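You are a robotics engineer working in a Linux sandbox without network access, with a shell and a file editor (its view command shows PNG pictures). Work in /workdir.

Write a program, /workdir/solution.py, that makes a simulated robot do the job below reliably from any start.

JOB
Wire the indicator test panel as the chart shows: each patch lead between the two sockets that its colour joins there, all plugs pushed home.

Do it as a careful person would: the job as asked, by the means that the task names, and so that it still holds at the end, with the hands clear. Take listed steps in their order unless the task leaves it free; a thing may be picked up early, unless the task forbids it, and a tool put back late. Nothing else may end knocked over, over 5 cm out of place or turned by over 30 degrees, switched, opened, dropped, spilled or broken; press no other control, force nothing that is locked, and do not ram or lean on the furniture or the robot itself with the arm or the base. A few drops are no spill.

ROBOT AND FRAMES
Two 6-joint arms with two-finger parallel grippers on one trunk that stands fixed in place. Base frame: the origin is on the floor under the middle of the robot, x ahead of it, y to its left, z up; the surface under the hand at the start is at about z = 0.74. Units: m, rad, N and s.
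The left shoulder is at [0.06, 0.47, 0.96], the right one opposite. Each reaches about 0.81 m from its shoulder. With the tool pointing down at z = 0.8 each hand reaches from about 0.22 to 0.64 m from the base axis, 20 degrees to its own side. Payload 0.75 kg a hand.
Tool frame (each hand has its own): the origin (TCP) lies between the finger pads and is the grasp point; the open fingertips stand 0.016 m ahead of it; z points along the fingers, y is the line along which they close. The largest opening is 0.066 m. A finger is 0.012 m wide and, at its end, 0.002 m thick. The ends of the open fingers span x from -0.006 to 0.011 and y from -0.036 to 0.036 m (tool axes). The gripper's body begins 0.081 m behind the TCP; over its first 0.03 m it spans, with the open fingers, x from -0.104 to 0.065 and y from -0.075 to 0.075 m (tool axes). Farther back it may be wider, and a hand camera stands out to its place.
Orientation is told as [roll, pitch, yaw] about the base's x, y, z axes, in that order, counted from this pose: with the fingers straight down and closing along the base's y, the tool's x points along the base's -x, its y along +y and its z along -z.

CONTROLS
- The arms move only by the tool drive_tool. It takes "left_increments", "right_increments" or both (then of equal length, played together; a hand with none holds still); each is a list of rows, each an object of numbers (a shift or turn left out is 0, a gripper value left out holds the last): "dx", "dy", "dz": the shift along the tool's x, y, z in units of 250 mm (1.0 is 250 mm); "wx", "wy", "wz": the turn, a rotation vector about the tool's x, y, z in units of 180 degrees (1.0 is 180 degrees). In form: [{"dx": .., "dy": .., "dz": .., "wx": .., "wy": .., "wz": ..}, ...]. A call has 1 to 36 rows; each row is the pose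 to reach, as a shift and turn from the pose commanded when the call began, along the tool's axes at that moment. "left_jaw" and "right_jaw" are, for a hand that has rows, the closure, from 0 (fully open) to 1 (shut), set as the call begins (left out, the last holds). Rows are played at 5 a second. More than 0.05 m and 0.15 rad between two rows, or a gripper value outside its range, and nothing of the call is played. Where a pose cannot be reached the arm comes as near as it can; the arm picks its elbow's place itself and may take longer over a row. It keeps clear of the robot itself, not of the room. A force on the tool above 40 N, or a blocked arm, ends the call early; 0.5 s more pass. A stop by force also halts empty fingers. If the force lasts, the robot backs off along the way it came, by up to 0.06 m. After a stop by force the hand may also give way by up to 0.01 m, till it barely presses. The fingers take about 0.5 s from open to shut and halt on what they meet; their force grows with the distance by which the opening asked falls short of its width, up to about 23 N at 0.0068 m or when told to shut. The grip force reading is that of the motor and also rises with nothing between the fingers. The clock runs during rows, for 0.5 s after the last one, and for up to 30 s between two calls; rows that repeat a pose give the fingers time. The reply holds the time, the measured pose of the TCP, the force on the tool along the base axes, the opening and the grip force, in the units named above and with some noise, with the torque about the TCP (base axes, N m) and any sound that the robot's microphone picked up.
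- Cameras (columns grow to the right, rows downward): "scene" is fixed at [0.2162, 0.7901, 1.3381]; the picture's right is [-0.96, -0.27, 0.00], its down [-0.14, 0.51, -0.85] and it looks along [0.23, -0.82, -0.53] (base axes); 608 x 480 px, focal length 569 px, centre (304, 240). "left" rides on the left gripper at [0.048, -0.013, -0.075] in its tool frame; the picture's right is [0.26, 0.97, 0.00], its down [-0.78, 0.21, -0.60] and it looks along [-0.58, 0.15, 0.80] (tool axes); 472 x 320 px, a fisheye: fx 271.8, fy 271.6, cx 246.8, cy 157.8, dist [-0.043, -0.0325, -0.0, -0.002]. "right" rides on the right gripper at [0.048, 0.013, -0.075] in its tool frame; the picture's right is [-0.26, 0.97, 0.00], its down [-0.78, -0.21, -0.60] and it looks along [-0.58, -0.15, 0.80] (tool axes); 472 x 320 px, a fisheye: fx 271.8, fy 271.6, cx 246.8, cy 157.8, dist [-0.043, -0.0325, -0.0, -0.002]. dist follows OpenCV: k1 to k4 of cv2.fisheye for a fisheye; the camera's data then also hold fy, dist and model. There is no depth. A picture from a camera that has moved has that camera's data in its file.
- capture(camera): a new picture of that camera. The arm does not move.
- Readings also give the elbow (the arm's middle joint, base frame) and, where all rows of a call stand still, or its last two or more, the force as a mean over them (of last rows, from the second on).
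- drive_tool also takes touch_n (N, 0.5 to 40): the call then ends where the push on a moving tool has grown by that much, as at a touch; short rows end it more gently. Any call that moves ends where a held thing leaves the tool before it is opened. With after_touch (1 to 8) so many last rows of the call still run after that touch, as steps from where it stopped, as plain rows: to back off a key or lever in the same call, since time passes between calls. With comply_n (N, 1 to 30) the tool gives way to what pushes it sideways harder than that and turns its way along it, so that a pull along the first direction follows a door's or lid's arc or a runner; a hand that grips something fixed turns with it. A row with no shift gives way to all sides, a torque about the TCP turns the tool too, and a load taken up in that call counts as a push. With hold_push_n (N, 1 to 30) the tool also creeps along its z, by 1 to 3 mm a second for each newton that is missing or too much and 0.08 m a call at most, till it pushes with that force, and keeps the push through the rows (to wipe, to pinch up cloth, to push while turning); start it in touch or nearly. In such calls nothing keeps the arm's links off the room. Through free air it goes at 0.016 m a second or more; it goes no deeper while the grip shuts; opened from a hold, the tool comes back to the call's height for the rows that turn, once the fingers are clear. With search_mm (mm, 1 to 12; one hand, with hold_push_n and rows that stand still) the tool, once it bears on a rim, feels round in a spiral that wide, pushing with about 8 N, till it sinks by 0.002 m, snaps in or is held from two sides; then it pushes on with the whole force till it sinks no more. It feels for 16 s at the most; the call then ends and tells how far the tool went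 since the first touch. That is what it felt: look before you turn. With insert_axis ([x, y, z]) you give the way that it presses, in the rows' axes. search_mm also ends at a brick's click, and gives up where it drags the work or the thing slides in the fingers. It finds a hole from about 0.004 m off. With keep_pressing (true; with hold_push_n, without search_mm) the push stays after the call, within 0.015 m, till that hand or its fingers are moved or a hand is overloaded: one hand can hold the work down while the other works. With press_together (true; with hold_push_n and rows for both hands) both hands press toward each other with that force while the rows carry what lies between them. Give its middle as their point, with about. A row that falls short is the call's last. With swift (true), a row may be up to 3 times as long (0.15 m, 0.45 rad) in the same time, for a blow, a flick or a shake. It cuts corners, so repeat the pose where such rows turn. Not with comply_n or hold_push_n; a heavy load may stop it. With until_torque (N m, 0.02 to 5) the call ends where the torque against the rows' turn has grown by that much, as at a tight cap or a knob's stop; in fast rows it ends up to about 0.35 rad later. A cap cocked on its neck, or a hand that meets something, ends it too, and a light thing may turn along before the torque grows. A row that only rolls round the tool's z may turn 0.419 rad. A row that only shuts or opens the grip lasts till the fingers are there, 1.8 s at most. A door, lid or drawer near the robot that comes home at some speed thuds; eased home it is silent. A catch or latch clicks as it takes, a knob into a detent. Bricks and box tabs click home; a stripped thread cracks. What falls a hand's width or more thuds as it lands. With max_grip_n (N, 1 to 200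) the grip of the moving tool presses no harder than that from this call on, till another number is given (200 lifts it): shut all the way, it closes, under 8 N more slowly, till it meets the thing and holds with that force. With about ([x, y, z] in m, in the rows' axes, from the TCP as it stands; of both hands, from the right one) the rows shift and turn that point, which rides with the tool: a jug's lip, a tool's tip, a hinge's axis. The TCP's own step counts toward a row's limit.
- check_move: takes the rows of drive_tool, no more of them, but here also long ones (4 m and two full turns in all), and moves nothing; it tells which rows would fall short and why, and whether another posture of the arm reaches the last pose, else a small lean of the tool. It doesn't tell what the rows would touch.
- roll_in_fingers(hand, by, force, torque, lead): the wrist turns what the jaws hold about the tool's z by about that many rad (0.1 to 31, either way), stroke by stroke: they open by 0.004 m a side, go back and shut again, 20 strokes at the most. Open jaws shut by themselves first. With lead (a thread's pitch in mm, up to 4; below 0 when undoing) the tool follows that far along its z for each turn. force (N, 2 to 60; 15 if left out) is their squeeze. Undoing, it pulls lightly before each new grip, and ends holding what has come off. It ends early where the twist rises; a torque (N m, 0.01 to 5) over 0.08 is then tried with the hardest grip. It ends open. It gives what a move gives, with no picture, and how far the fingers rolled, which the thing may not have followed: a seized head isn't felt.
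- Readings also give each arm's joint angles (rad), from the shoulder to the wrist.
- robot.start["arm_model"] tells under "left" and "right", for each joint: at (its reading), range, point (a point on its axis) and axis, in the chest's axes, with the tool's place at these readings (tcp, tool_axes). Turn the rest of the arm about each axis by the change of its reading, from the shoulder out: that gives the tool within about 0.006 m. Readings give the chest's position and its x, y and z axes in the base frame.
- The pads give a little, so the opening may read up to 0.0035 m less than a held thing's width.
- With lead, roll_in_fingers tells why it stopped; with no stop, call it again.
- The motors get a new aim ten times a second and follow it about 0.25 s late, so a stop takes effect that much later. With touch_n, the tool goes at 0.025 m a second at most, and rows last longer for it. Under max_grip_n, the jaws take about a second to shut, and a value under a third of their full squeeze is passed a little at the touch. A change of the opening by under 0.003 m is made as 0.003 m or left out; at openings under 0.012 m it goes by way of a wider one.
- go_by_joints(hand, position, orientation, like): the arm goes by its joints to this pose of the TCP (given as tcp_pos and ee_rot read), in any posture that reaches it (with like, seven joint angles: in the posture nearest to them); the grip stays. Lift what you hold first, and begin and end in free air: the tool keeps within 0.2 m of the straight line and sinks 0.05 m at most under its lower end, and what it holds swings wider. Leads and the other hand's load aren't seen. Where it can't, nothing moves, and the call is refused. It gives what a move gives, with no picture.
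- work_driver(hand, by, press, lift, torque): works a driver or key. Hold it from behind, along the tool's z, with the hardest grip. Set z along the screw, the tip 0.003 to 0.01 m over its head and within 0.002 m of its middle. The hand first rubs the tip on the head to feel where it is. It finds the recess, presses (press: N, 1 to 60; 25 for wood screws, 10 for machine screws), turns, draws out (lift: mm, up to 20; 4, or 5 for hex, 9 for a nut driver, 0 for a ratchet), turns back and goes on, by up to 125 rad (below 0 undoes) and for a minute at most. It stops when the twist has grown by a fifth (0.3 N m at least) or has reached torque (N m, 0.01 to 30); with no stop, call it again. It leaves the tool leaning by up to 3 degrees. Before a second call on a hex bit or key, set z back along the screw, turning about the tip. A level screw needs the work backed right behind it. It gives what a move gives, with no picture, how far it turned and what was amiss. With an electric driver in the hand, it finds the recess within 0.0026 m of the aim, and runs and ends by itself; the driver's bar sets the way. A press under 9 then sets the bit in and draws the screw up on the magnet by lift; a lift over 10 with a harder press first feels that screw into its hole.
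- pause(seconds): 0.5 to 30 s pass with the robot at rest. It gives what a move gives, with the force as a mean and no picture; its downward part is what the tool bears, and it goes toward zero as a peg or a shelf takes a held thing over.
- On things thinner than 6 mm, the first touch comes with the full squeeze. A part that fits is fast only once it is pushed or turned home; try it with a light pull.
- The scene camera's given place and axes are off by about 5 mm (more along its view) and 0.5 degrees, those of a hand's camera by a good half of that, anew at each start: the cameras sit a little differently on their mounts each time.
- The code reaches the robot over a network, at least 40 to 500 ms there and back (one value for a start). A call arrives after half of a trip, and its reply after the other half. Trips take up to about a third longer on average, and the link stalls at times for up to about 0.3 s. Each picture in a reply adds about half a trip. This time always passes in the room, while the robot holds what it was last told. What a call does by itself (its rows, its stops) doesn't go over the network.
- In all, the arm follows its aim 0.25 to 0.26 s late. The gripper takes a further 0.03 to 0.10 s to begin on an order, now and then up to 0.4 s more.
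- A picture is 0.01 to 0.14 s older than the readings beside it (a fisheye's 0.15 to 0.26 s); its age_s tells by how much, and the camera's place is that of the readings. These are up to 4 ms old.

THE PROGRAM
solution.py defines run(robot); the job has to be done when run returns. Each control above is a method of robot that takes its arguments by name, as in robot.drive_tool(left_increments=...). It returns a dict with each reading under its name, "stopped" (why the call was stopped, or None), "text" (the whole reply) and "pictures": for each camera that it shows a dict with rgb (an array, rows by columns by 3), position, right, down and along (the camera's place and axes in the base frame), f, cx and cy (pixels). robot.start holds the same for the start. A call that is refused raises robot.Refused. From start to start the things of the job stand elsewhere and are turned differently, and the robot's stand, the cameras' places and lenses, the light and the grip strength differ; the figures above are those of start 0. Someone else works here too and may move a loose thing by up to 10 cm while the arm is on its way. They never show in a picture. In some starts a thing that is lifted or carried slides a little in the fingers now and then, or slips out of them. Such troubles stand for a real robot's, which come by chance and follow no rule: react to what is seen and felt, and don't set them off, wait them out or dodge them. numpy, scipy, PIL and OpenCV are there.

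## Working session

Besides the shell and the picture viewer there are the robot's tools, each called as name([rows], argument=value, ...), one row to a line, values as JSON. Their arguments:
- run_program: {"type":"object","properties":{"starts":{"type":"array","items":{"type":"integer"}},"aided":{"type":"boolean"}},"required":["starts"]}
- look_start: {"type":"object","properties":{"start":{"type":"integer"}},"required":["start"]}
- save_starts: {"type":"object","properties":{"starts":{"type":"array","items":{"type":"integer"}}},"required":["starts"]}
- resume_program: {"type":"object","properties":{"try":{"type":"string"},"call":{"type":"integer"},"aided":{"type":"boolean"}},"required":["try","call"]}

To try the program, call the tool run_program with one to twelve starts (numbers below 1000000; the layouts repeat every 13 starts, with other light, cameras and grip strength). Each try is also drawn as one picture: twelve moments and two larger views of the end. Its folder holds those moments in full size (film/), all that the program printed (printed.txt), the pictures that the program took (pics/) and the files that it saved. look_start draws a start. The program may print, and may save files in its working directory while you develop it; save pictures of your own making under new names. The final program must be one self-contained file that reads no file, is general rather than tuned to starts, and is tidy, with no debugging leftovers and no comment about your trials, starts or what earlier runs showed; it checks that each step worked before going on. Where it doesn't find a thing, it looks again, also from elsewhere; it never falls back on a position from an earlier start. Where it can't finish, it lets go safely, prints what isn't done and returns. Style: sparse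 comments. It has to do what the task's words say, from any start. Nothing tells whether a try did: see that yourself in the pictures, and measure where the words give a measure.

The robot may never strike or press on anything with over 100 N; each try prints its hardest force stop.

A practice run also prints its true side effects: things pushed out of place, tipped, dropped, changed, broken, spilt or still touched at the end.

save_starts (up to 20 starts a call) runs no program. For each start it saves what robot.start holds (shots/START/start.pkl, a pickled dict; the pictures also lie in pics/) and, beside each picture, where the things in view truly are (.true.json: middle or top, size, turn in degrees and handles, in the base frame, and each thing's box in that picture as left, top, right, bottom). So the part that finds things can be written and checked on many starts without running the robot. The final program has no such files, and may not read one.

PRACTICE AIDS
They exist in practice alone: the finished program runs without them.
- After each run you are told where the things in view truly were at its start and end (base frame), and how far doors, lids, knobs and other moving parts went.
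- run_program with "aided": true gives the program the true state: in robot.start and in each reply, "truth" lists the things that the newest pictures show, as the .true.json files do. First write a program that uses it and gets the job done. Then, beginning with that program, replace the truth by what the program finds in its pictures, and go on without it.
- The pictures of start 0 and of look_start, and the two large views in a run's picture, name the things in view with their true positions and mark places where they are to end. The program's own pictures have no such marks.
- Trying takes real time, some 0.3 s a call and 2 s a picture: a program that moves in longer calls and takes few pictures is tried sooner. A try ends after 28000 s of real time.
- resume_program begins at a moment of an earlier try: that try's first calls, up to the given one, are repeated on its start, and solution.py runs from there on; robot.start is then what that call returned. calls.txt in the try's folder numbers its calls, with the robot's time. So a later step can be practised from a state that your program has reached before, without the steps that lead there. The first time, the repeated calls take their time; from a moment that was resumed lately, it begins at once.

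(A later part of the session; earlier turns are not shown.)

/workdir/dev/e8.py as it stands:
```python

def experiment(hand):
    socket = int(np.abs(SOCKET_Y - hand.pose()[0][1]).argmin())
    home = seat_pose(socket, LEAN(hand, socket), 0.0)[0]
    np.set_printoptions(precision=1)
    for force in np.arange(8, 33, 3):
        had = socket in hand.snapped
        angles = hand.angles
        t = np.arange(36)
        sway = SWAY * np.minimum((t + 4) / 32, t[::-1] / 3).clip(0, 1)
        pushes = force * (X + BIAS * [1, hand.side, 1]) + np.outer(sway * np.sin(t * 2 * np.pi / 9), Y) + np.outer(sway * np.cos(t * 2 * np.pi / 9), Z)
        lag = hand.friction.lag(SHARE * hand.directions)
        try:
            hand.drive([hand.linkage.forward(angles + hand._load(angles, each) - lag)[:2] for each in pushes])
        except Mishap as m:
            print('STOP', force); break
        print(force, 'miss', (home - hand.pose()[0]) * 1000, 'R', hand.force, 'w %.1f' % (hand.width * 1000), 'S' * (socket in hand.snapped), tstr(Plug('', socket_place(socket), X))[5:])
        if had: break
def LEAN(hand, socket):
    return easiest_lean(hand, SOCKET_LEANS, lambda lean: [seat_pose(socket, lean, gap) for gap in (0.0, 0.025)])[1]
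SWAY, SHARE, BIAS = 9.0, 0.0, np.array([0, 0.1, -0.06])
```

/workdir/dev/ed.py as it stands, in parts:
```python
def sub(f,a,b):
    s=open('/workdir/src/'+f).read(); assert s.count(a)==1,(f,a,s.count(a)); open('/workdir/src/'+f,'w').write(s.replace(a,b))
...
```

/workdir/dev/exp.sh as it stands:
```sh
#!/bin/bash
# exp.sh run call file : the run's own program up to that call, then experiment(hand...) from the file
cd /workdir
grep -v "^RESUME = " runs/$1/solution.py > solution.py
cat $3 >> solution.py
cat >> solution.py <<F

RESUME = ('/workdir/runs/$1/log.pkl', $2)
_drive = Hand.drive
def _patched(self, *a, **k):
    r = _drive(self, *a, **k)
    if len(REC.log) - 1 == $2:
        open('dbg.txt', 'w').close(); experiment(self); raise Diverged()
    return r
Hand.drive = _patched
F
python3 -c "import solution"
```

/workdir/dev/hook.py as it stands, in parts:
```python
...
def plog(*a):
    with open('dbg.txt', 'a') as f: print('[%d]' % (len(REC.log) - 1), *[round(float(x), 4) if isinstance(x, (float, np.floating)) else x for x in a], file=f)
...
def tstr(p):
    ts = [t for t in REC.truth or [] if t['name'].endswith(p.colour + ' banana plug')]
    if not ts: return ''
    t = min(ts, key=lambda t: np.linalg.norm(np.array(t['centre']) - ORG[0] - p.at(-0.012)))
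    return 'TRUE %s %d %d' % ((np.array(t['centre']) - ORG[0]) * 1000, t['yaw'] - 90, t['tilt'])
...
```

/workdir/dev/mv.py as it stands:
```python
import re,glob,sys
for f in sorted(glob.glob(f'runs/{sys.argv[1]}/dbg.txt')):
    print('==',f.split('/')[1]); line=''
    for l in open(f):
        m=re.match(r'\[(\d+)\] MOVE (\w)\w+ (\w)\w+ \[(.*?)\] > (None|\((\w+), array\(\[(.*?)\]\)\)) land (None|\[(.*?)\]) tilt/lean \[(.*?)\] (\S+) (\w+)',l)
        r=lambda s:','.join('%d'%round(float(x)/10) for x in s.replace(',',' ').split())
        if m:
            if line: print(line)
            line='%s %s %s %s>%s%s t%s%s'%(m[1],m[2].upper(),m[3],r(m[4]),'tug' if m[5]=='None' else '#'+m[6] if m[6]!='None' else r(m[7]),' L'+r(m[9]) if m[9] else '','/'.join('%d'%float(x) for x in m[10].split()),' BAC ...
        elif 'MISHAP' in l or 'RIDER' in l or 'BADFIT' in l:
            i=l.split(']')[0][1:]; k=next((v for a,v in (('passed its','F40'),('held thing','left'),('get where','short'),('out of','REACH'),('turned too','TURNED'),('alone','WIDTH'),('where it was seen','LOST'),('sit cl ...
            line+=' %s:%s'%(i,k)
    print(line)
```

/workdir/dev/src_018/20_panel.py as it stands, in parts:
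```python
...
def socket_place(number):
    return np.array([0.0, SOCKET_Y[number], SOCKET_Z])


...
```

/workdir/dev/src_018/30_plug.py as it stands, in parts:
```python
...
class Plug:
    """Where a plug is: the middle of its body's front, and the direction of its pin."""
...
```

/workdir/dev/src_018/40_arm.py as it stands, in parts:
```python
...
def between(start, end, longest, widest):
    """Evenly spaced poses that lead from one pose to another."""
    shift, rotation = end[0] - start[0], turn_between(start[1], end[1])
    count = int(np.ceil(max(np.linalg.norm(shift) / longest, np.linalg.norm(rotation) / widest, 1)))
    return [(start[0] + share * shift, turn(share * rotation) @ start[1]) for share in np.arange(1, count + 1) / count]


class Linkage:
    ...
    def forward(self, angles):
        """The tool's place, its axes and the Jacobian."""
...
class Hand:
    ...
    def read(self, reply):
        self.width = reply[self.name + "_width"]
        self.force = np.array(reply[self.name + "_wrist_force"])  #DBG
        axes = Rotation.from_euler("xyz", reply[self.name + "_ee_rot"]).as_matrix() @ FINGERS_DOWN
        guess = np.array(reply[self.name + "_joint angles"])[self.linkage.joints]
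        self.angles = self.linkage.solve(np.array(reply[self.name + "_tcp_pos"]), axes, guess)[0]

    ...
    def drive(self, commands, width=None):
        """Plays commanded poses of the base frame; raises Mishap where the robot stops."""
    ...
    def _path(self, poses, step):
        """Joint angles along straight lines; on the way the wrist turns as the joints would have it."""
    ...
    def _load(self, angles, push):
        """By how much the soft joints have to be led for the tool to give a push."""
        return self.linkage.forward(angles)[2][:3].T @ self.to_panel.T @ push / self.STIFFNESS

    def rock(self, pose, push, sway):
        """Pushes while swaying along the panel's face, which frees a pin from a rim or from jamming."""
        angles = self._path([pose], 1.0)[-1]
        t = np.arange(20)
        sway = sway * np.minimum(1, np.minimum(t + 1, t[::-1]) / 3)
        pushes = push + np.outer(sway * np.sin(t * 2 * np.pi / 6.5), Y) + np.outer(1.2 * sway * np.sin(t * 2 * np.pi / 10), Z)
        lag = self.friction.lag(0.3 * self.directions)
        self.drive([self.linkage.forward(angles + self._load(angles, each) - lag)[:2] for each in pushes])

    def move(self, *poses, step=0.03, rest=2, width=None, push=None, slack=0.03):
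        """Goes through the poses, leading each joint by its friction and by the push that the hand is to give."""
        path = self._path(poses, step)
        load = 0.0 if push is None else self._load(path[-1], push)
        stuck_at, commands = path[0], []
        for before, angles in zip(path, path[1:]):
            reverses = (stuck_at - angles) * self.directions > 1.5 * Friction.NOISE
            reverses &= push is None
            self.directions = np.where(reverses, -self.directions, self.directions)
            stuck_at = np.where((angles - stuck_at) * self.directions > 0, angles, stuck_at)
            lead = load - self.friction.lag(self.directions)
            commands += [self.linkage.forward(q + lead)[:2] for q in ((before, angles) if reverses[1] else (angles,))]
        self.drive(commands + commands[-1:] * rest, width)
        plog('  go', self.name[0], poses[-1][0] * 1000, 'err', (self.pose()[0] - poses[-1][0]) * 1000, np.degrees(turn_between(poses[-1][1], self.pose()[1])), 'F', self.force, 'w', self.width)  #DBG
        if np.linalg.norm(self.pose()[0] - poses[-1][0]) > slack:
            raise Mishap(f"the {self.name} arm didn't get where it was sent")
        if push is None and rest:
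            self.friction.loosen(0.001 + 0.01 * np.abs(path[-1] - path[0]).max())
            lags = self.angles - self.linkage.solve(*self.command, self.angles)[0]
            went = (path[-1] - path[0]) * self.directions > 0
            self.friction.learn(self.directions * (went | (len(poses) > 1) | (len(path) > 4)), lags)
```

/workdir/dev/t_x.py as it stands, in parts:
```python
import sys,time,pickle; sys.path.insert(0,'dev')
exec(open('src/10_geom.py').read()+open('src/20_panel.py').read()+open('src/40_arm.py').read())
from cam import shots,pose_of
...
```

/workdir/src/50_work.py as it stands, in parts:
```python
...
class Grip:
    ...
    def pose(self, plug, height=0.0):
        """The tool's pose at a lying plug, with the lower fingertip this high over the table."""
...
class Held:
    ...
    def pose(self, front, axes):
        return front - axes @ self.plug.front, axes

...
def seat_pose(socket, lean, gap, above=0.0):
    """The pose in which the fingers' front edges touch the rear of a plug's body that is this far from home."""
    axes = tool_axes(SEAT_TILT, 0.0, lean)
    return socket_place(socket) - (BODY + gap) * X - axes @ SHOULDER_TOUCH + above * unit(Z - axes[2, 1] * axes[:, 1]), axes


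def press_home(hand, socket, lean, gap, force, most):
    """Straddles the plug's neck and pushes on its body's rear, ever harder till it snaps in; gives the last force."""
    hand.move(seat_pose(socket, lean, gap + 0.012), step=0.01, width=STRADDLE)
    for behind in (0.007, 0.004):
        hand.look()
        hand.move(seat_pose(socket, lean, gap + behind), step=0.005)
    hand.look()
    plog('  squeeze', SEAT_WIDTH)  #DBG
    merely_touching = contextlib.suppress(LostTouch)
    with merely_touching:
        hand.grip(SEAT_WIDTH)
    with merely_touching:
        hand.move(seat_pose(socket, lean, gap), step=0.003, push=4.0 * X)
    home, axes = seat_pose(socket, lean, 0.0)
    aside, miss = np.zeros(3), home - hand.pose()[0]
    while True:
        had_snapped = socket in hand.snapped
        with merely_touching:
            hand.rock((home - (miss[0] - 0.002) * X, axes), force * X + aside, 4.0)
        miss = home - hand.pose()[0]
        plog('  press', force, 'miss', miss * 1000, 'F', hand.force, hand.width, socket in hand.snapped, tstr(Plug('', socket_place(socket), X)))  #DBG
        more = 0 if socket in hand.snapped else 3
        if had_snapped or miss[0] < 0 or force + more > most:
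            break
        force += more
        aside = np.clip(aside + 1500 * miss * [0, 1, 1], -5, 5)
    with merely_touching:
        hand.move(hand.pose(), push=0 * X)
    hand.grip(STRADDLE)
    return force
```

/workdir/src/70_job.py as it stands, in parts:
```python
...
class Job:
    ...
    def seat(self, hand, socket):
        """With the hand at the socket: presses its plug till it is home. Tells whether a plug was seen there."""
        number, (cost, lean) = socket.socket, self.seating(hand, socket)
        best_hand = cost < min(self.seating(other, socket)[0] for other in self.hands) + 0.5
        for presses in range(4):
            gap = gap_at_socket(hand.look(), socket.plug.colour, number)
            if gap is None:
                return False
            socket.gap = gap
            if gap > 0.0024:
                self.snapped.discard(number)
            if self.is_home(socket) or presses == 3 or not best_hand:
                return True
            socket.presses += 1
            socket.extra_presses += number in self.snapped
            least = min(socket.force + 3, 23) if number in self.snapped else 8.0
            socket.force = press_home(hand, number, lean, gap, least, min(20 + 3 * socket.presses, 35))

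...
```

resume_program(try="019_start103", call=246, aided=true)

```text
start 103: the program ran to its end; ended at 426 s after 7 calls; force stops 0; side effects: fp yellow lead a is still touched; picture: runs/024_start103/film.png
truly, at the start (base frame, m): red patch lead middle [0.346, 0.093, 0.742]; red banana plug middle [0.481, 0.095, 0.746], turned 80.0 degrees; red banana plug middle [0.472, 0.044, 0.746], turned 80.0 degrees; yellow patch lead middle [0.283, -0.068, 0.742]; yellow banana plug middle [0.413, -0.106, 0.746], turned 63.0 degrees; yellow banana plug middle [0.389, -0.152, 0.746], turned 62.0 degrees; black patch lead middle [0.358, 0.363, 0.742]; black banana plug middle [0.486, 0.32, 0.746], turned 60.0 degrees; black banana plug middle [0.46, 0.275, 0.746], turned 60.0 degrees; green patch lead middle [0.366, -0.107, 0.747]; green banana plug middle [0.475, -0.028, 0.746], turned 113.0 degrees; green banana plug middle [0.494, -0.076, 0.746], turned 113.0 degrees
truly, at the end (base frame, m): red patch lead middle [0.413, 0.239, 0.756]; red banana plug middle [0.54, 0.306, 0.78], turned 90.0 degrees; red banana plug middle [0.54, 0.162, 0.78], turned 90.0 degrees; yellow patch lead middle [0.369, 0.234, 0.752]; yellow banana plug middle [0.54, 0.238, 0.78], turned 90.0 degrees; yellow banana plug middle [0.424, 0.125, 0.747], turned 67.0 degrees; black patch lead middle [0.358, 0.363, 0.742]; black banana plug middle [0.486, 0.32, 0.746], turned 60.0 degrees; black banana plug middle [0.46, 0.275, 0.747], turned 60.0 degrees; green patch lead middle [0.461, 0.215, 0.764]; green banana plug middle [0.337, 0.124, 0.747], turned -62.0 degrees; green banana plug middle [0.369, 0.177, 0.747], turned -59.0 degrees
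8 miss [ 8.8 -0.6  2.4] R [-3.4 -2.5  0.3] w 6.0  [ -9.9 192.8  39. ] 0 91
11 miss [ 8.  -0.9  2.7] R [-8.5  0.  -0.9] w 6.2  [ -8.9 192.8  39. ] 0 91
14 miss [ 6.8 -0.2  2.3] R [-9.2 -1.3 -2.4] w 6.3  [ -8.9 191.8  40. ] 1 91
17 miss [5.6 0.3 2.5] R [-8.6 -4.4 -1.3] w 6.4  [ -7.9 191.8  40. ] 1 91
20 miss [5.1 0.4 2.8] R [-14.3  -1.7  -0.4] w 6.5  [ -6.9 191.8  40. ] 1 91
23 miss [ 2.3 -0.1  2. ] R [-20.1   1.9  -2.5] w 6.5 S [ -4.9 191.8  40. ] 0 90
26 miss [ 2.1 -0.1  2.1] R [-34.9   6.1  -0.8] w 6.5 S [ -4.9 191.8  40. ] 0 90
```

```bash
cd /workdir; dev/exp.sh 019_start85 403 dev/e8.py
```

```text
(no output)
```

resume_program(try="019_start85", call=403, aided=true)

```text
start 85: the program ran to its end; ended at 744 s after 7 calls; force stops 0; side effects: fp yellow lead b is still touched; picture: runs/025_start85/film.png
truly, at the start (base frame, m): red patch lead middle [0.341, 0.058, 0.744]; red banana plug middle [0.427, 0.161, 0.747], turned 127.0 degrees; red banana plug middle [0.467, 0.112, 0.747], turned 121.0 degrees; yellow patch lead middle [0.292, -0.174, 0.742]; yellow banana plug middle [0.421, -0.135, 0.746], turned 96.0 degrees; yellow banana plug middle [0.426, -0.187, 0.746], turned 96.0 degrees; black patch lead middle [0.295, 0.246, 0.742]; black banana plug middle [0.423, 0.287, 0.746], turned 97.0 degrees; black banana plug middle [0.429, 0.236, 0.746], turned 97.0 degrees; green patch lead middle [0.355, 0.094, 0.743]; green banana plug middle [0.484, 0.052, 0.746], turned 61.0 degrees; green banana plug middle [0.458, 0.006, 0.747], turned 61.0 degrees
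truly, at the end (base frame, m): red patch lead middle [0.364, 0.036, 0.742]; red banana plug middle [0.427, 0.161, 0.747], turned 130.0 degrees; red banana plug middle [0.518, 0.053, 0.747], turned 107.0 degrees; yellow patch lead middle [0.419, 0.127, 0.759]; yellow banana plug middle [0.54, 0.238, 0.78], turned 90.0 degrees; yellow banana plug middle [0.54, 0.016, 0.78], turned 91.0 degrees; black patch lead middle [0.295, 0.246, 0.742]; black banana plug middle [0.423, 0.287, 0.746], turned 97.0 degrees; black banana plug middle [0.429, 0.236, 0.746], turned 97.0 degrees; green patch lead middle [0.412, -0.122, 0.758]; green banana plug middle [0.54, -0.052, 0.78], turned 90.0 degrees; green banana plug middle [0.54, -0.196, 0.78], turned 90.0 degrees
8 miss [8.3 0.6 2.6] R [-3.3 -3.2 -1. ] w 6.2  [-23.4 -35.4  40. ] 1 91
11 miss [7.3 0.5 2.8] R [-11.5   2.8  -2.2] w 6.5  [-23.4 -35.4  40. ] 1 91
14 miss [5.8 0.4 2.9] R [-7.5 -2.1 -1.5] w 6.7  [-22.4 -35.4  40. ] 1 91
17 miss [4.7 0.5 2.4] R [-19.5   7.9  -0.4] w 6.7  [-22.4 -35.4  40. ] 1 90
20 miss [2.4 0.3 3.2] R [-9.2 -5.4 -2.1] w 7.0  [-20.4 -35.4  40. ] 1 91
23 miss [ 0.9 -0.3  3.3] R [-11.5  -4.6   0.8] w 7.0 S [-18.4 -35.4  40. ] 0 91
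26 miss [ 0.9 -0.2  3.7] R [-26.9   7.1   1. ] w 7.0 S [-18.4 -35.4  40. ] 1 91
```

```bash
cd /workdir; cp -r src dev/src_019; cat > /tmp/e.py <<'EOF'
exec(open('/workdir/dev/ed.py').read())
between('40_arm.py','    def rock(self, pose, push, sway):','    def move(self','''    def _bear(self, angles, pushes, directions):
        lag = self.friction.lag(directions)
        self.drive([self.linkage.forward(angles + self._load(angles, push) - lag)[:2] for push in pushes])

    def rock(self, pose, push, sway):
        """Pushes toward a pose while swaying along the panel's face, which frees a pin from a rim."""
        t = np.arange(20)
        sway = sway * np.minimum(1, np.minimum(t + 1, t[::-1]) / 3)
        pushes = push + np.outer(sway * np.sin(t * 2 * np.pi / 6.5), Y) + np.outer(1.2 * sway * np.sin(t * 2 * np.pi / 10), Z)
        self._bear(self._path([pose], 1.0)[-1], pushes, 0.3 * self.directions)

    def shove(self, force):
        """Pushes toward the panel from where the joints stand. The push circles ever wider, so that a pin can't stay jammed."""
        t = np.arange(36)
        sway = min(0.45 * force, 9.0) * np.minimum(1, np.minimum((t + 4) / 32, t[::-1] / 3))
        circling = np.outer(sway * np.sin(t * 2 * np.pi / 9), Y) + np.outer(sway * np.cos(t * 2 * np.pi / 9), Z)
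        self._bear(self.angles, force * np.array([1.0, 0.1 * self.side, -0.04]) + circling, 0)

''')
between('50_work.py','    home, axes = seat_pose(socket, lean, 0.0)','    with merely_touching:\n        hand.move(hand.pose(), push=0 * X)','''    while True:
        had_snapped = socket in hand.snapped
        with merely_touching:
            hand.shove(force)
        miss = seat_pose(socket, lean, 0.0)[0] - hand.pose()[0]
        plog('  press', force, 'miss', miss * 1000, 'F', hand.force, hand.width, socket in hand.snapped, tstr(Plug('', socket_place(socket), X)))  #DBG
        slid_off = miss[0] < -0.001 or np.abs(miss[1:]).max() > 0.006
        more = 0 if socket in hand.snapped else 3
        if had_snapped or slid_off or force + more > most:
            break
        force += more
''')
sub('70_job.py','min(20 + 3 * socket.presses, 35)','min(23 + 3 * socket.presses, 32)')
EOF
python3 /tmp/e.py; dev/build.sh ""; diff -r dev/src_019 src | head -80
```

```text
diff -r dev/src_019/40_arm.py src/40_arm.py
300a301,304
>     def _bear(self, angles, pushes, directions):
>         lag = self.friction.lag(directions)
>         self.drive([self.linkage.forward(angles + self._load(angles, push) - lag)[:2] for push in pushes])
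> 
302,303c306
<         """Pushes while swaying along the panel's face, which frees a pin from a rim or from jamming."""
<         angles = self._path([pose], 1.0)[-1]
---
>         """Pushes toward a pose while swaying along the panel's face, which frees a pin from a rim."""
307,308c310,317
<         lag = self.friction.lag(0.3 * self.directions)
<         self.drive([self.linkage.forward(angles + self._load(angles, each) - lag)[:2] for each in pushes])
---
>         self._bear(self._path([pose], 1.0)[-1], pushes, 0.3 * self.directions)
> 
>     def shove(self, force):
>         """Pushes toward the panel from where the joints stand. The push circles ever wider, so that a pin can't stay jammed."""
>         t = np.arange(36)
>         sway = min(0.45 * force, 9.0) * np.minimum(1, np.minimum((t + 4) / 32, t[::-1] / 3))
>         circling = np.outer(sway * np.sin(t * 2 * np.pi / 9), Y) + np.outer(sway * np.cos(t * 2 * np.pi / 9), Z)
>         self._bear(self.angles, force * np.array([1.0, 0.1 * self.side, -0.04]) + circling, 0)
diff -r dev/src_019/50_work.py src/50_work.py
352,353d351
<     home, axes = seat_pose(socket, lean, 0.0)
<     aside, miss = np.zeros(3), home - hand.pose()[0]
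357,358c355,356
<             hand.rock((home - (miss[0] - 0.002) * X, axes), force * X + aside, 4.0)
<         miss = home - hand.pose()[0]
---
>             hand.shove(force)
>         miss = seat_pose(socket, lean, 0.0)[0] - hand.pose()[0]
359a358
>         slid_off = miss[0] < -0.001 or np.abs(miss[1:]).max() > 0.006
361c360
<         if had_snapped or miss[0] < 0 or force + more > most:
---
>         if had_snapped or slid_off or force + more > most:
364d362
<         aside = np.clip(aside + 1500 * miss * [0, 1, 1], -5, 5)
diff -r dev/src_019/70_job.py src/70_job.py
233c233
<             socket.force = press_home(hand, number, lean, gap, least, min(20 + 3 * socket.presses, 35))
---
>             socket.force = press_home(hand, number, lean, gap, least, min(23 + 3 * socket.presses, 32))
```

run_program(starts=[85,103,117,118,119,121,122,126,127,128,129,133], aided=true)

```text
start 85: the program ran to its end; ended at 1390 s after 759 calls; force stops 0; side effects: none; picture: runs/026_start85/film.png
truly, at the start (base frame, m): red patch lead middle [0.341, 0.058, 0.744]; red banana plug middle [0.427, 0.161, 0.747], turned 127.0 degrees; red banana plug middle [0.467, 0.112, 0.747], turned 121.0 degrees; yellow patch lead middle [0.292, -0.174, 0.742]; yellow banana plug middle [0.421, -0.135, 0.746], turned 96.0 degrees; yellow banana plug middle [0.426, -0.187, 0.746], turned 96.0 degrees; black patch lead middle [0.295, 0.246, 0.742]; black banana plug middle [0.423, 0.287, 0.746], turned 97.0 degrees; black banana plug middle [0.429, 0.236, 0.746], turned 97.0 degrees; green patch lead middle [0.355, 0.094, 0.743]; green banana plug middle [0.484, 0.052, 0.746], turned 61.0 degrees; green banana plug middle [0.458, 0.006, 0.747], turned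 61.0 degrees
truly, at the end (base frame, m): red patch lead middle [0.412, 0.238, 0.759]; red banana plug middle [0.54, 0.306, 0.78], turned 90.0 degrees; red banana plug middle [0.54, 0.162, 0.78], turned 90.0 degrees; yellow patch lead middle [0.419, 0.128, 0.758]; yellow banana plug middle [0.54, 0.238, 0.78], turned 90.0 degrees; yellow banana plug middle [0.54, 0.017, 0.78], turned 90.0 degrees; black patch lead middle [0.418, -0.018, 0.76]; black banana plug middle [0.54, 0.093, 0.78], turned 90.0 degrees; black banana plug middle [0.54, -0.128, 0.78], turned 90.0 degrees; green patch lead middle [0.412, -0.122, 0.758]; green banana plug middle [0.54, -0.052, 0.78], turned 90.0 degrees; green banana plug middle [0.54, -0.196, 0.78], turned 90.0 degrees
All four leads are wired as the chart shows, and all plugs are home.

start 103: the program ran to its end; ended at 1622 s after 976 calls; force stops 0; side effects: none; picture: runs/026_start103/film.png
truly, at the start (base frame, m): red patch lead middle [0.346, 0.093, 0.742]; red banana plug middle [0.481, 0.095, 0.746], turned 80.0 degrees; red banana plug middle [0.472, 0.044, 0.746], turned 80.0 degrees; yellow patch lead middle [0.283, -0.068, 0.742]; yellow banana plug middle [0.413, -0.106, 0.746], turned 63.0 degrees; yellow banana plug middle [0.389, -0.152, 0.746], turned 62.0 degrees; black patch lead middle [0.358, 0.363, 0.742]; black banana plug middle [0.486, 0.32, 0.746], turned 60.0 degrees; black banana plug middle [0.46, 0.275, 0.746], turned 60.0 degrees; green patch lead middle [0.366, -0.107, 0.747]; green banana plug middle [0.475, -0.028, 0.746], turned 113.0 degrees; green banana plug middle [0.494, -0.076, 0.746], turned 113.0 degrees
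truly, at the end (base frame, m): red patch lead middle [0.414, 0.238, 0.754]; red banana plug middle [0.54, 0.306, 0.78], turned 90.0 degrees; red banana plug middle [0.54, 0.162, 0.78], turned 90.0 degrees; yellow patch lead middle [0.42, 0.126, 0.758]; yellow banana plug middle [0.54, 0.238, 0.78], turned 90.0 degrees; yellow banana plug middle [0.54, 0.017, 0.78], turned 90.0 degrees; black patch lead middle [0.447, -0.018, 0.763]; black banana plug middle [0.54, -0.128, 0.78], turned 90.0 degrees; black banana plug middle [0.54, 0.093, 0.78], turned 90.0 degrees; green patch lead middle [0.418, -0.126, 0.771]; green banana plug middle [0.54, -0.197, 0.78], turned 90.0 degrees; green banana plug middle [0.54, -0.051, 0.78], turned -90.0 degrees
Setback: another lead lies between the fingers and the black plug.
Setback: the left arm didn't get where it was sent.
Setback: the left arm didn't get where it was sent.
All four leads are wired as the chart shows, and all plugs are home.

start 117: the program ran to its end; ended at 1429 s after 753 calls; force stops 0; side effects: none; picture: runs/026_start117/film.png
truly, at the start (base frame, m): red patch lead middle [0.305, 0.163, 0.742]; red banana plug middle [0.459, 0.145, 0.746], turned 82.0 degrees; red banana plug middle [0.39, 0.081, 0.746], turned 70.0 degrees; yellow patch lead middle [0.342, -0.025, 0.742]; yellow banana plug middle [0.471, -0.062, 0.746], turned 62.0 degrees; yellow banana plug middle [0.449, -0.108, 0.746], turned 61.0 degrees; black patch lead middle [0.277, 0.287, 0.742]; black banana plug middle [0.412, 0.298, 0.746], turned 84.0 degrees; black banana plug middle [0.406, 0.247, 0.746], turned 84.0 degrees; green patch lead middle [0.313, 0.061, 0.744]; green banana plug middle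 [0.463, 0.04, 0.746], turned 77.0 degrees; green banana plug middle [0.411, 0.007, 0.747], turned 84.0 degrees
truly, at the end (base frame, m): red patch lead middle [0.412, 0.288, 0.759]; red banana plug middle [0.54, 0.356, 0.78], turned 90.0 degrees; red banana plug middle [0.54, 0.212, 0.78], turned 90.0 degrees; yellow patch lead middle [0.419, 0.176, 0.759]; yellow banana plug middle [0.54, 0.288, 0.78], turned 90.0 degrees; yellow banana plug middle [0.54, 0.067, 0.78], turned 90.0 degrees; black patch lead middle [0.419, 0.033, 0.76]; black banana plug middle [0.54, 0.143, 0.78], turned 90.0 degrees; black banana plug middle [0.54, -0.078, 0.78], turned 90.0 degrees; green patch lead middle [0.412, -0.077, 0.758]; green banana plug middle [0.54, -0.002, 0.78], turned 90.0 degrees; green banana plug middle [0.54, -0.146, 0.78], turned 90.0 degrees
All four leads are wired as the chart shows, and all plugs are home.

start 118: the program ran to its end; ended at 2007 s after 987 calls; force stops 1, the hardest at 40 N; side effects: none; picture: runs/026_start118/film.png
truly, at the start (base frame, m): red patch lead middle [0.313, 0.061, 0.742]; red banana plug middle [0.438, 0.111, 0.746], turned 101.0 degrees; red banana plug middle [0.447, 0.06, 0.746], turned 101.0 degrees; yellow patch lead middle [0.296, -0.15, 0.743]; yellow banana plug middle [0.41, -0.08, 0.746], turned 109.0 degrees; yellow banana plug middle [0.429, -0.128, 0.746], turned 111.0 degrees; black patch lead middle [0.372, 0.348, 0.742]; black banana plug middle [0.5, 0.305, 0.746], turned 60.0 degrees; black banana plug middle [0.474, 0.26, 0.746], turned 60.0 degrees; green patch lead middle [0.362, -0.095, 0.742]; green banana plug middle [0.479, -0.028, 0.746], turned 109.0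 degrees; green banana plug middle [0.496, -0.077, 0.746], turned 109.0 degrees
truly, at the end (base frame, m): red patch lead middle [0.412, 0.238, 0.759]; red banana plug middle [0.54, 0.306, 0.78], turned 90.0 degrees; red banana plug middle [0.54, 0.162, 0.78], turned 90.0 degrees; yellow patch lead middle [0.419, 0.13, 0.761]; yellow banana plug middle [0.54, 0.238, 0.78], turned 90.0 degrees; yellow banana plug middle [0.54, 0.017, 0.78], turned 90.0 degrees; black patch lead middle [0.419, -0.017, 0.76]; black banana plug middle [0.54, 0.093, 0.78], turned 90.0 degrees; black banana plug middle [0.54, -0.128, 0.78], turned 90.0 degrees; green patch lead middle [0.412, -0.121, 0.758]; green banana plug middle [0.54, -0.052, 0.78], turned 90.0 degrees; green banana plug middle [0.54, -0.196, 0.78], turned 90.0 degrees
Setback: the black plug didn't go into LAMP -.
All four leads are wired as the chart shows, and all plugs are home.

start 119: the program ran to its end; ended at 1383 s after 796 calls; force stops 0; side effects: none; picture: runs/026_start119/film.png
truly, at the start (base frame, m): red patch lead middle [0.292, 0.134, 0.742]; red banana plug middle [0.42, 0.177, 0.746], turned 97.0 degrees; red banana plug middle [0.426, 0.125, 0.746], turned 96.0 degrees; yellow patch lead middle [0.371, -0.143, 0.742]; yellow banana plug middle [0.504, -0.122, 0.746], turned 88.0 degrees; yellow banana plug middle [0.502, -0.174, 0.746], turned 88.0 degrees; black patch lead middle [0.344, 0.342, 0.742]; black banana plug middle [0.477, 0.363, 0.746], turned 88.0 degrees; black banana plug middle [0.475, 0.311, 0.746], turned 88.0 degrees; green patch lead middle [0.354, 0.073, 0.744]; green banana plug middle [0.486, 0.045, 0.746], turned 68.0 degrees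; green banana plug middle [0.466, -0.003, 0.746], turned 67.0 degrees
truly, at the end (base frame, m): red patch lead middle [0.412, 0.288, 0.758]; red banana plug middle [0.54, 0.356, 0.78], turned 90.0 degrees; red banana plug middle [0.54, 0.212, 0.78], turned 90.0 degrees; yellow patch lead middle [0.419, 0.178, 0.76]; yellow banana plug middle [0.54, 0.288, 0.78], turned 90.0 degrees; yellow banana plug middle [0.54, 0.066, 0.78], turned 90.0 degrees; black patch lead middle [0.419, 0.034, 0.758]; black banana plug middle [0.54, 0.143, 0.78], turned 90.0 degrees; black banana plug middle [0.54, -0.078, 0.78], turned 90.0 degrees; green patch lead middle [0.412, -0.076, 0.759]; green banana plug middle [0.54, -0.002, 0.78], turned 90.0 degrees; green banana plug middle [0.54, -0.146, 0.78], turned 90.0 degrees
All four leads are wired as the chart shows, and all plugs are home.

start 121: the program ran to its end; ended at 1441 s after 834 calls; force stops 0; side effects: none; picture: runs/026_start121/film.png
truly, at the start (base frame, m): red patch lead middle [0.317, 0.243, 0.742]; red banana plug middle [0.448, 0.212, 0.746], turned 64.0 degrees; red banana plug middle [0.427, 0.165, 0.746], turned 64.0 degrees; yellow patch lead middle [0.314, -0.017, 0.742]; yellow banana plug middle [0.448, -0.032, 0.746], turned 72.0 degrees; yellow banana plug middle [0.432, -0.082, 0.746], turned 72.0 degrees; black patch lead middle [0.309, 0.346, 0.742]; black banana plug middle [0.45, 0.336, 0.746], turned 83.0 degrees; black banana plug middle [0.423, 0.291, 0.746], turned 76.0 degrees; green patch lead middle [0.312, 0.095, 0.742]; green banana plug middle [0.447, 0.091, 0.746], turned 78.0 degrees; green banana plug middle [0.436, 0.041, 0.746], turned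 78.0 degrees
truly, at the end (base frame, m): red patch lead middle [0.412, 0.287, 0.759]; red banana plug middle [0.54, 0.356, 0.78], turned 90.0 degrees; red banana plug middle [0.54, 0.211, 0.78], turned 90.0 degrees; yellow patch lead middle [0.419, 0.179, 0.758]; yellow banana plug middle [0.54, 0.288, 0.78], turned 90.0 degrees; yellow banana plug middle [0.54, 0.067, 0.78], turned 90.0 degrees; black patch lead middle [0.418, 0.033, 0.76]; black banana plug middle [0.54, 0.143, 0.78], turned 90.0 degrees; black banana plug middle [0.54, -0.078, 0.78], turned 90.0 degrees; green patch lead middle [0.412, -0.076, 0.758]; green banana plug middle [0.54, -0.002, 0.78], turned 90.0 degrees; green banana plug middle [0.54, -0.146, 0.78], turned 90.0 degrees
All four leads are wired as the chart shows, and all plugs are home.

start 122: the program ran to its end; ended at 1503 s after 825 calls; force stops 0; side effects: none; picture: runs/026_start122/film.png
truly, at the start (base frame, m): red patch lead middle [0.357, -0.034, 0.742]; red banana plug middle [0.485, 0.008, 0.746], turned 97.0 degrees; red banana plug middle [0.491, -0.044, 0.746], turned 97.0 degrees; yellow patch lead middle [0.367, -0.324, 0.742]; yellow banana plug middle [0.482, -0.253, 0.746], turned 110.0 degrees; yellow banana plug middle [0.5, -0.302, 0.746], turned 110.0 degrees; black patch lead middle [0.368, 0.125, 0.742]; black banana plug middle [0.501, 0.151, 0.746], turned 90.0 degrees; black banana plug middle [0.501, 0.099, 0.746], turned 90.0 degrees; green patch lead middle [0.348, -0.142, 0.742]; green banana plug middle [0.483, -0.146, 0.746], turned 77.0 degrees; green banana plug middle [0.471, -0.196, 0.746], turned 77.0 degrees
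truly, at the end (base frame, m): red patch lead middle [0.412, 0.133, 0.758]; red banana plug middle [0.54, 0.206, 0.78], turned 90.0 degrees; red banana plug middle [0.54, 0.062, 0.78], turned 90.0 degrees; yellow patch lead middle [0.419, 0.027, 0.76]; yellow banana plug middle [0.54, 0.138, 0.78], turned 90.0 degrees; yellow banana plug middle [0.54, -0.083, 0.78], turned 90.0 degrees; black patch lead middle [0.419, -0.118, 0.758]; black banana plug middle [0.54, -0.007, 0.78], turned 90.0 degrees; black banana plug middle [0.54, -0.228, 0.78], turned 90.0 degrees; green patch lead middle [0.412, -0.222, 0.759]; green banana plug middle [0.54, -0.152, 0.78], turned 90.0 degrees; green banana plug middle [0.54, -0.297, 0.78], turned 90.0 degrees
All four leads are wired as the chart shows, and all plugs are home.

start 126: the program ran to its end; ended at 1319 s after 752 calls; force stops 0; side effects: none; picture: runs/026_start126/film.png
truly, at the start (base frame, m): red patch lead middle [0.273, -0.026, 0.743]; red banana plug middle [0.412, 0.028, 0.746], turned 108.0 degrees; red banana plug middle [0.393, -0.039, 0.746], turned 100.0 degrees; yellow patch lead middle [0.302, -0.225, 0.742]; yellow banana plug middle [0.427, -0.274, 0.746], turned 57.0 degrees; yellow banana plug middle [0.399, -0.318, 0.746], turned 57.0 degrees; black patch lead middle [0.276, 0.108, 0.742]; black banana plug middle [0.403, 0.154, 0.746], turned 99.0 degrees; black banana plug middle [0.411, 0.102, 0.746], turned 99.0 degrees; green patch lead middle [0.315, -0.115, 0.742]; green banana plug middle [0.449, -0.134, 0.746], turned 71.0 degrees; green banana plug middle [0.432, -0.183, 0.746], turned 71.0 degrees
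truly, at the end (base frame, m): red patch lead middle [0.362, 0.137, 0.758]; red banana plug middle [0.49, 0.206, 0.78], turned 90.0 degrees; red banana plug middle [0.49, 0.062, 0.78], turned 90.0 degrees; yellow patch lead middle [0.369, 0.027, 0.76]; yellow banana plug middle [0.49, 0.138, 0.78], turned 90.0 degrees; yellow banana plug middle [0.49, -0.083, 0.78], turned 90.0 degrees; black patch lead middle [0.369, -0.121, 0.758]; black banana plug middle [0.49, -0.007, 0.78], turned 90.0 degrees; black banana plug middle [0.49, -0.228, 0.78], turned 90.0 degrees; green patch lead middle [0.361, -0.227, 0.759]; green banana plug middle [0.49, -0.152, 0.78], turned 91.0 degrees; green banana plug middle [0.49, -0.296, 0.78], turned 90.0 degrees
All four leads are wired as the chart shows, and all plugs are home.

start 127: the program ran to its end; ended at 1476 s after 808 calls; force stops 0; side effects: none; picture: runs/026_start127/film.png
truly, at the start (base frame, m): red patch lead middle [0.331, 0.047, 0.745]; red banana plug middle [0.446, 0.132, 0.746], turned 117.0 degrees; red banana plug middle [0.451, 0.082, 0.747], turned 122.0 degrees; yellow patch lead middle [0.297, -0.076, 0.742]; yellow banana plug middle [0.428, -0.106, 0.746], turned 66.0 degrees; yellow banana plug middle [0.407, -0.154, 0.746], turned 66.0 degrees; black patch lead middle [0.282, 0.299, 0.742]; black banana plug middle [0.412, 0.264, 0.746], turned 64.0 degrees; black banana plug middle [0.39, 0.217, 0.746], turned 64.0 degrees; green patch lead middle [0.37, 0.05, 0.742]; green banana plug middle [0.497, 0.011, 0.746], turned 64.0 degrees; green banana plug middle [0.475, -0.036, 0.746], turned 62.0 degrees
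truly, at the end (base frame, m): red patch lead middle [0.412, 0.237, 0.758]; red banana plug middle [0.54, 0.306, 0.78], turned 90.0 degrees; red banana plug middle [0.54, 0.162, 0.78], turned 90.0 degrees; yellow patch lead middle [0.419, 0.128, 0.76]; yellow banana plug middle [0.54, 0.238, 0.78], turned 90.0 degrees; yellow banana plug middle [0.54, 0.017, 0.78], turned 90.0 degrees; black patch lead middle [0.419, -0.02, 0.758]; black banana plug middle [0.54, 0.093, 0.78], turned 90.0 degrees; black banana plug middle [0.54, -0.128, 0.78], turned 90.0 degrees; green patch lead middle [0.411, -0.127, 0.758]; green banana plug middle [0.54, -0.052, 0.78], turned 91.0 degrees; green banana plug middle [0.539, -0.196, 0.78], turned 90.0 degrees
All four leads are wired as the chart shows, and all plugs are home.

start 128: the program ran to its end; ended at 1496 s after 863 calls; force stops 1, the hardest at 40 N; side effects: none; picture: runs/026_start128/film.png
truly, at the start (base frame, m): red patch lead middle [0.339, 0.097, 0.742]; red banana plug middle [0.464, 0.145, 0.746], turned 100.0 degrees; red banana plug middle [0.473, 0.094, 0.746], turned 100.0 degrees; yellow patch lead middle [0.307, -0.196, 0.742]; yellow banana plug middle [0.414, -0.113, 0.746], turned 116.0 degrees; yellow banana plug middle [0.437, -0.16, 0.746], turned 116.0 degrees; black patch lead middle [0.32, 0.237, 0.742]; black banana plug middle [0.451, 0.267, 0.746], turned 92.0 degrees; black banana plug middle [0.453, 0.215, 0.746], turned 92.0 degrees; green patch lead middle [0.319, 0.006, 0.742]; green banana plug middle [0.445, 0.052, 0.746], turned 99.0 degrees; green banana plug middle [0.454, 0.001, 0.746], turned 99.0 degrees
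truly, at the end (base frame, m): red patch lead middle [0.412, 0.238, 0.759]; red banana plug middle [0.54, 0.306, 0.78], turned 90.0 degrees; red banana plug middle [0.54, 0.162, 0.78], turned 90.0 degrees; yellow patch lead middle [0.419, 0.128, 0.763]; yellow banana plug middle [0.54, 0.016, 0.78], turned -89.0 degrees; yellow banana plug middle [0.54, 0.238, 0.78], turned -90.0 degrees; black patch lead middle [0.419, -0.017, 0.76]; black banana plug middle [0.54, 0.093, 0.78], turned 90.0 degrees; black banana plug middle [0.54, -0.128, 0.78], turned 90.0 degrees; green patch lead middle [0.412, -0.121, 0.758]; green banana plug middle [0.54, -0.052, 0.78], turned 90.0 degrees; green banana plug middle [0.54, -0.196, 0.78], turned 90.0 degrees
All four leads are wired as the chart shows, and all plugs are home.

start 129: the program ran to its end; ended at 1488 s after 801 calls; force stops 0; side effects: none; picture: runs/026_start129/film.png
truly, at the start (base frame, m): red patch lead middle [0.346, 0.093, 0.742]; red banana plug middle [0.481, 0.095, 0.746], turned 80.0 degrees; red banana plug middle [0.472, 0.044, 0.746], turned 80.0 degrees; yellow patch lead middle [0.283, -0.068, 0.742]; yellow banana plug middle [0.413, -0.106, 0.746], turned 63.0 degrees; yellow banana plug middle [0.389, -0.152, 0.746], turned 63.0 degrees; black patch lead middle [0.357, 0.363, 0.742]; black banana plug middle [0.485, 0.32, 0.746], turned 60.0 degrees; black banana plug middle [0.46, 0.275, 0.746], turned 60.0 degrees; green patch lead middle [0.366, -0.106, 0.747]; green banana plug middle [0.475, -0.028, 0.746], turned 113.0 degrees; green banana plug middle [0.494, -0.076, 0.746], turned 113.0 degrees
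truly, at the end (base frame, m): red patch lead middle [0.413, 0.235, 0.756]; red banana plug middle [0.54, 0.306, 0.78], turned 91.0 degrees; red banana plug middle [0.54, 0.162, 0.78], turned 90.0 degrees; yellow patch lead middle [0.419, 0.126, 0.758]; yellow banana plug middle [0.54, 0.239, 0.78], turned 90.0 degrees; yellow banana plug middle [0.54, 0.017, 0.78], turned 90.0 degrees; black patch lead middle [0.419, -0.017, 0.759]; black banana plug middle [0.54, 0.094, 0.78], turned 90.0 degrees; black banana plug middle [0.54, -0.128, 0.78], turned 90.0 degrees; green patch lead middle [0.42, -0.121, 0.773]; green banana plug middle [0.54, -0.196, 0.78], turned 90.0 degrees; green banana plug middle [0.54, -0.051, 0.78], turned -90.0 degrees
Setback: the left arm stopped in row 3 (left hand): the held thing left the tool.
All four leads are wired as the chart shows, and all plugs are home.

start 133: the program ran to its end; ended at 1494 s after 885 calls; force stops 1, the hardest at 40 N; side effects: none; picture: runs/026_start133/film.png
truly, at the start (base frame, m): red patch lead middle [0.306, 0.088, 0.742]; red banana plug middle [0.44, 0.1, 0.746], turned 84.0 degrees; red banana plug middle [0.435, 0.048, 0.746], turned 84.0 degrees; yellow patch lead middle [0.327, -0.151, 0.742]; yellow banana plug middle [0.461, -0.146, 0.746], turned 81.0 degrees; yellow banana plug middle [0.453, -0.197, 0.746], turned 81.0 degrees; black patch lead middle [0.343, 0.247, 0.742]; black banana plug middle [0.473, 0.285, 0.746], turned 95.0 degrees; black banana plug middle [0.477, 0.233, 0.746], turned 95.0 degrees; green patch lead middle [0.372, -0.047, 0.742]; green banana plug middle [0.506, -0.037, 0.746], turned 83.0 degrees; green banana plug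 middle [0.5, -0.089, 0.746], turned 83.0 degrees
truly, at the end (base frame, m): red patch lead middle [0.412, 0.235, 0.758]; red banana plug middle [0.54, 0.306, 0.78], turned 90.0 degrees; red banana plug middle [0.54, 0.162, 0.78], turned 90.0 degrees; yellow patch lead middle [0.42, 0.131, 0.769]; yellow banana plug middle [0.54, 0.017, 0.78], turned 90.0 degrees; yellow banana plug middle [0.539, 0.238, 0.78], turned -89.0 degrees; black patch lead middle [0.442, -0.018, 0.763]; black banana plug middle [0.54, -0.128, 0.78], turned 90.0 degrees; black banana plug middle [0.54, 0.093, 0.78], turned 90.0 degrees; green patch lead middle [0.412, -0.125, 0.757]; green banana plug middle [0.54, -0.052, 0.78], turned 90.0 degrees; green banana plug middle [0.54, -0.196, 0.78], turned 90.0 degrees
Setback: the right arm stopped in row 1 (right hand): the force on the tool passed its limit at 40 N (the readings are from after the stop).
Setback: the yellow plug has turned too far in the fingers.
All four leads are wired as the chart shows, and all plugs are home.
```

```bash
cd /workdir; ls; ls runs 2>/dev/null | tail; wc -l src/*.py; cat dev/build.sh
```

```text
dev
pics
runs
shots
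solution.py
src
start0
view
026_start118
026_start119
026_start121
026_start122
026_start126
026_start127
026_start128
026_start129
026_start133
026_start85
  162 src/10_geom.py
  163 src/20_panel.py
   53 src/25_chart.py
  118 src/30_plug.py
   95 src/35_table.py
  339 src/40_arm.py
  366 src/50_work.py
  173 src/60_plan.py
  364 src/70_job.py
 1833 total
#!/bin/bash
# build.sh "extra files" [run call]
cd /workdir
cat src/*.py $1 dev/hook.py > solution.py
if [ -n "$2" ]; then echo "RESUME = ('/workdir/runs/$2/log.pkl', $3)" >> solution.py; else echo "RESUME = None" >> solution.py; fi
python3 -c "import solution"
```

```bash
cd /workdir; python3 dev/pr2.py 026 2>&1 | tail -110 | cut -c1-170; python3 dev/mv.py '026_start118' | cut -c1-200
```

```text
103 0l q4 4.5>0.1 14..S.. | 2l q4 4.8>0.1 11.S.. | 1l q4 5.9>1.0 23.....S.. | 1l q4 1.0>1.1 23. | 1l q4 1.1>0.8 23. | 4l q4 5.7>0.0 23.....S.. | 7r q4 8.5>-0.3 23.....S..
117 0l q4 6.3>-0.2 26......S.. | 2l q4 6.1>-0.0 20....S.. | 1l q4 5.5>0.6 20....S.. | 4l q4 5.9>0.5 20....S.. | 7r q4 6.2>0.1 23.....S.. | 5r q4 8.5>0.0 20....S.. | 3l q4
118 5r q4 6.1>-0.0 20....S.. | 7r q4 6.6>-0.2 23.....S.. | 3l q4 6.3>0.7 20....S.. | 3l q4 0.7>0.8 23. | 6r q4 6.8>0.3 17...S.. | 0l q4 3.6>-0.6 11.S.. | 2l q4 6.2>-0.5 2
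119 3l q4 6.4>1.0 20....S.. | 3l q4 1.0>1.0 23. | 6r q4 6.5>0.9 17...S.. | 6r q4 0.9>1.1 20. | 6r q4 1.1>1.0 23. | 0l q4 5.6>0.2 23.....S.. | 2l q4 6.8>-0.0 26......S.. |
121 1l q4 5.9>0.4 14..S.. | 4l q4 5.4>0.3 14..S.. | 7r q4 5.9>-0.2 20....S.. | 5r q4 6.4>-0.3 14..S.. | 3l q4 6.4>1.1 23.....S.. | 3l q4 1.1>1.0 23. | 3l q4 1.0>1.0 23. |
122 0l q4 5.0>0.1 14..S.. | 2l q4 6.5>0.2 23.....S.. | 6r q4 6.1>0.1 14..S.. | 3r q4 7.0>0.3 23.....S.. | 4r q4 7.0>0.8 20....S.. | 4r q4 0.8>1.0 23. | 4r q4 1.0>1.1 23. 
126 3l q4 6.7>0.2 17...S.. | 6r q4 6.2>0.9 26......S.. | 6r q4 0.9>0.5 23. | 0l q4 6.0>0.4 26......S.. | 2l q4 5.9>0.8 20....S.. | 2l q4 0.8>0.8 23. | 4r q4 6.7>0.5 23...
127 3l q4 7.5>0.9 20....S.. | 3l q4 0.9>0.7 23. | 6r q4 6.3>0.7 20....S.. | 6r q4 0.7>0.7 23. | 0l q4 4.9>-0.7 14..S.. | 2l q4 6.3>-0.3 20....S.. | 1l q4 6.9>-0.4 20....S
128 7r q4 6.1>-0.6 23.....S.. | 5r q4 8.9>-0.0 23.....S.. | 3l q4 7.9>0.6 23.....S.. | 6r q4 6.4>0.0 17...S.. | 0l q4 5.8>0.1 17...S.. | 2l q4 5.9>-0.0 20....S.. | 1l q4 
129 0l q4 5.4>-0.0 20....S.. | 2l q4 6.6>0.2 23.....S.. | 1l q4 6.3>0.4 20....S.. | 4l q4 8.1>0.1 23.....S.. | 7r q4 6.1>-0.1 11.S.. | 5r q4 6.1>0.2 17...S.. | 3l q4 5.4>
133 0l q4 5.7>-0.5 17...S.. | 2l q4 5.9>-0.0 23.....S.. | 7r q4 6.4>-0.3 23.....S.. | 5r q4 6.9>-0.3 23.....S.. | 3l q4 6.8>0.9 26......S.. | 3l q4 0.9>0.7 23. | 6r q4 6.
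t85 7r q4 4.8>0.1 23.....S.. | 5r q4 6.3>-0.3 17...S.. | 1l q4 5.6>0.5 17...S.. | 4l q4 5.9>0.2 23.....S.. | 3l q4 6.2>0.4 14..S.. | 6r q4 6.4>0.3 20....S.. | 0l q4 5.5>-
{3.5: {'n': 120, 'F': 0, 'S': 96, 'SF': 0, 'L': 0}}
== 026_start118
35 R g -7,-8>#5 L-16,-26 t25/0/10
122 R g -14,-24>#7 t20/0/0
194 L b -5,25>#3 L-16,-6 t20/0/-10
292 R b -14,-6>#6 t20/8/0 429:NOGO
462 R b -13,-6>#6 t20/8/0
531 L r -12,6>#0 L-16,11 t20/0/0
614 L r -14,11>#2 t15/0/0
685 R y -12,-19>-16,-27 L-14,-8 t20/0/0
735 R y -16,-27>-19,-26 L-14,-7 t20/0/0
785 L y -17,-16>#1 L-16,8 t25/-16/0
872 L y -9,0>#4 t25/0/-20
```

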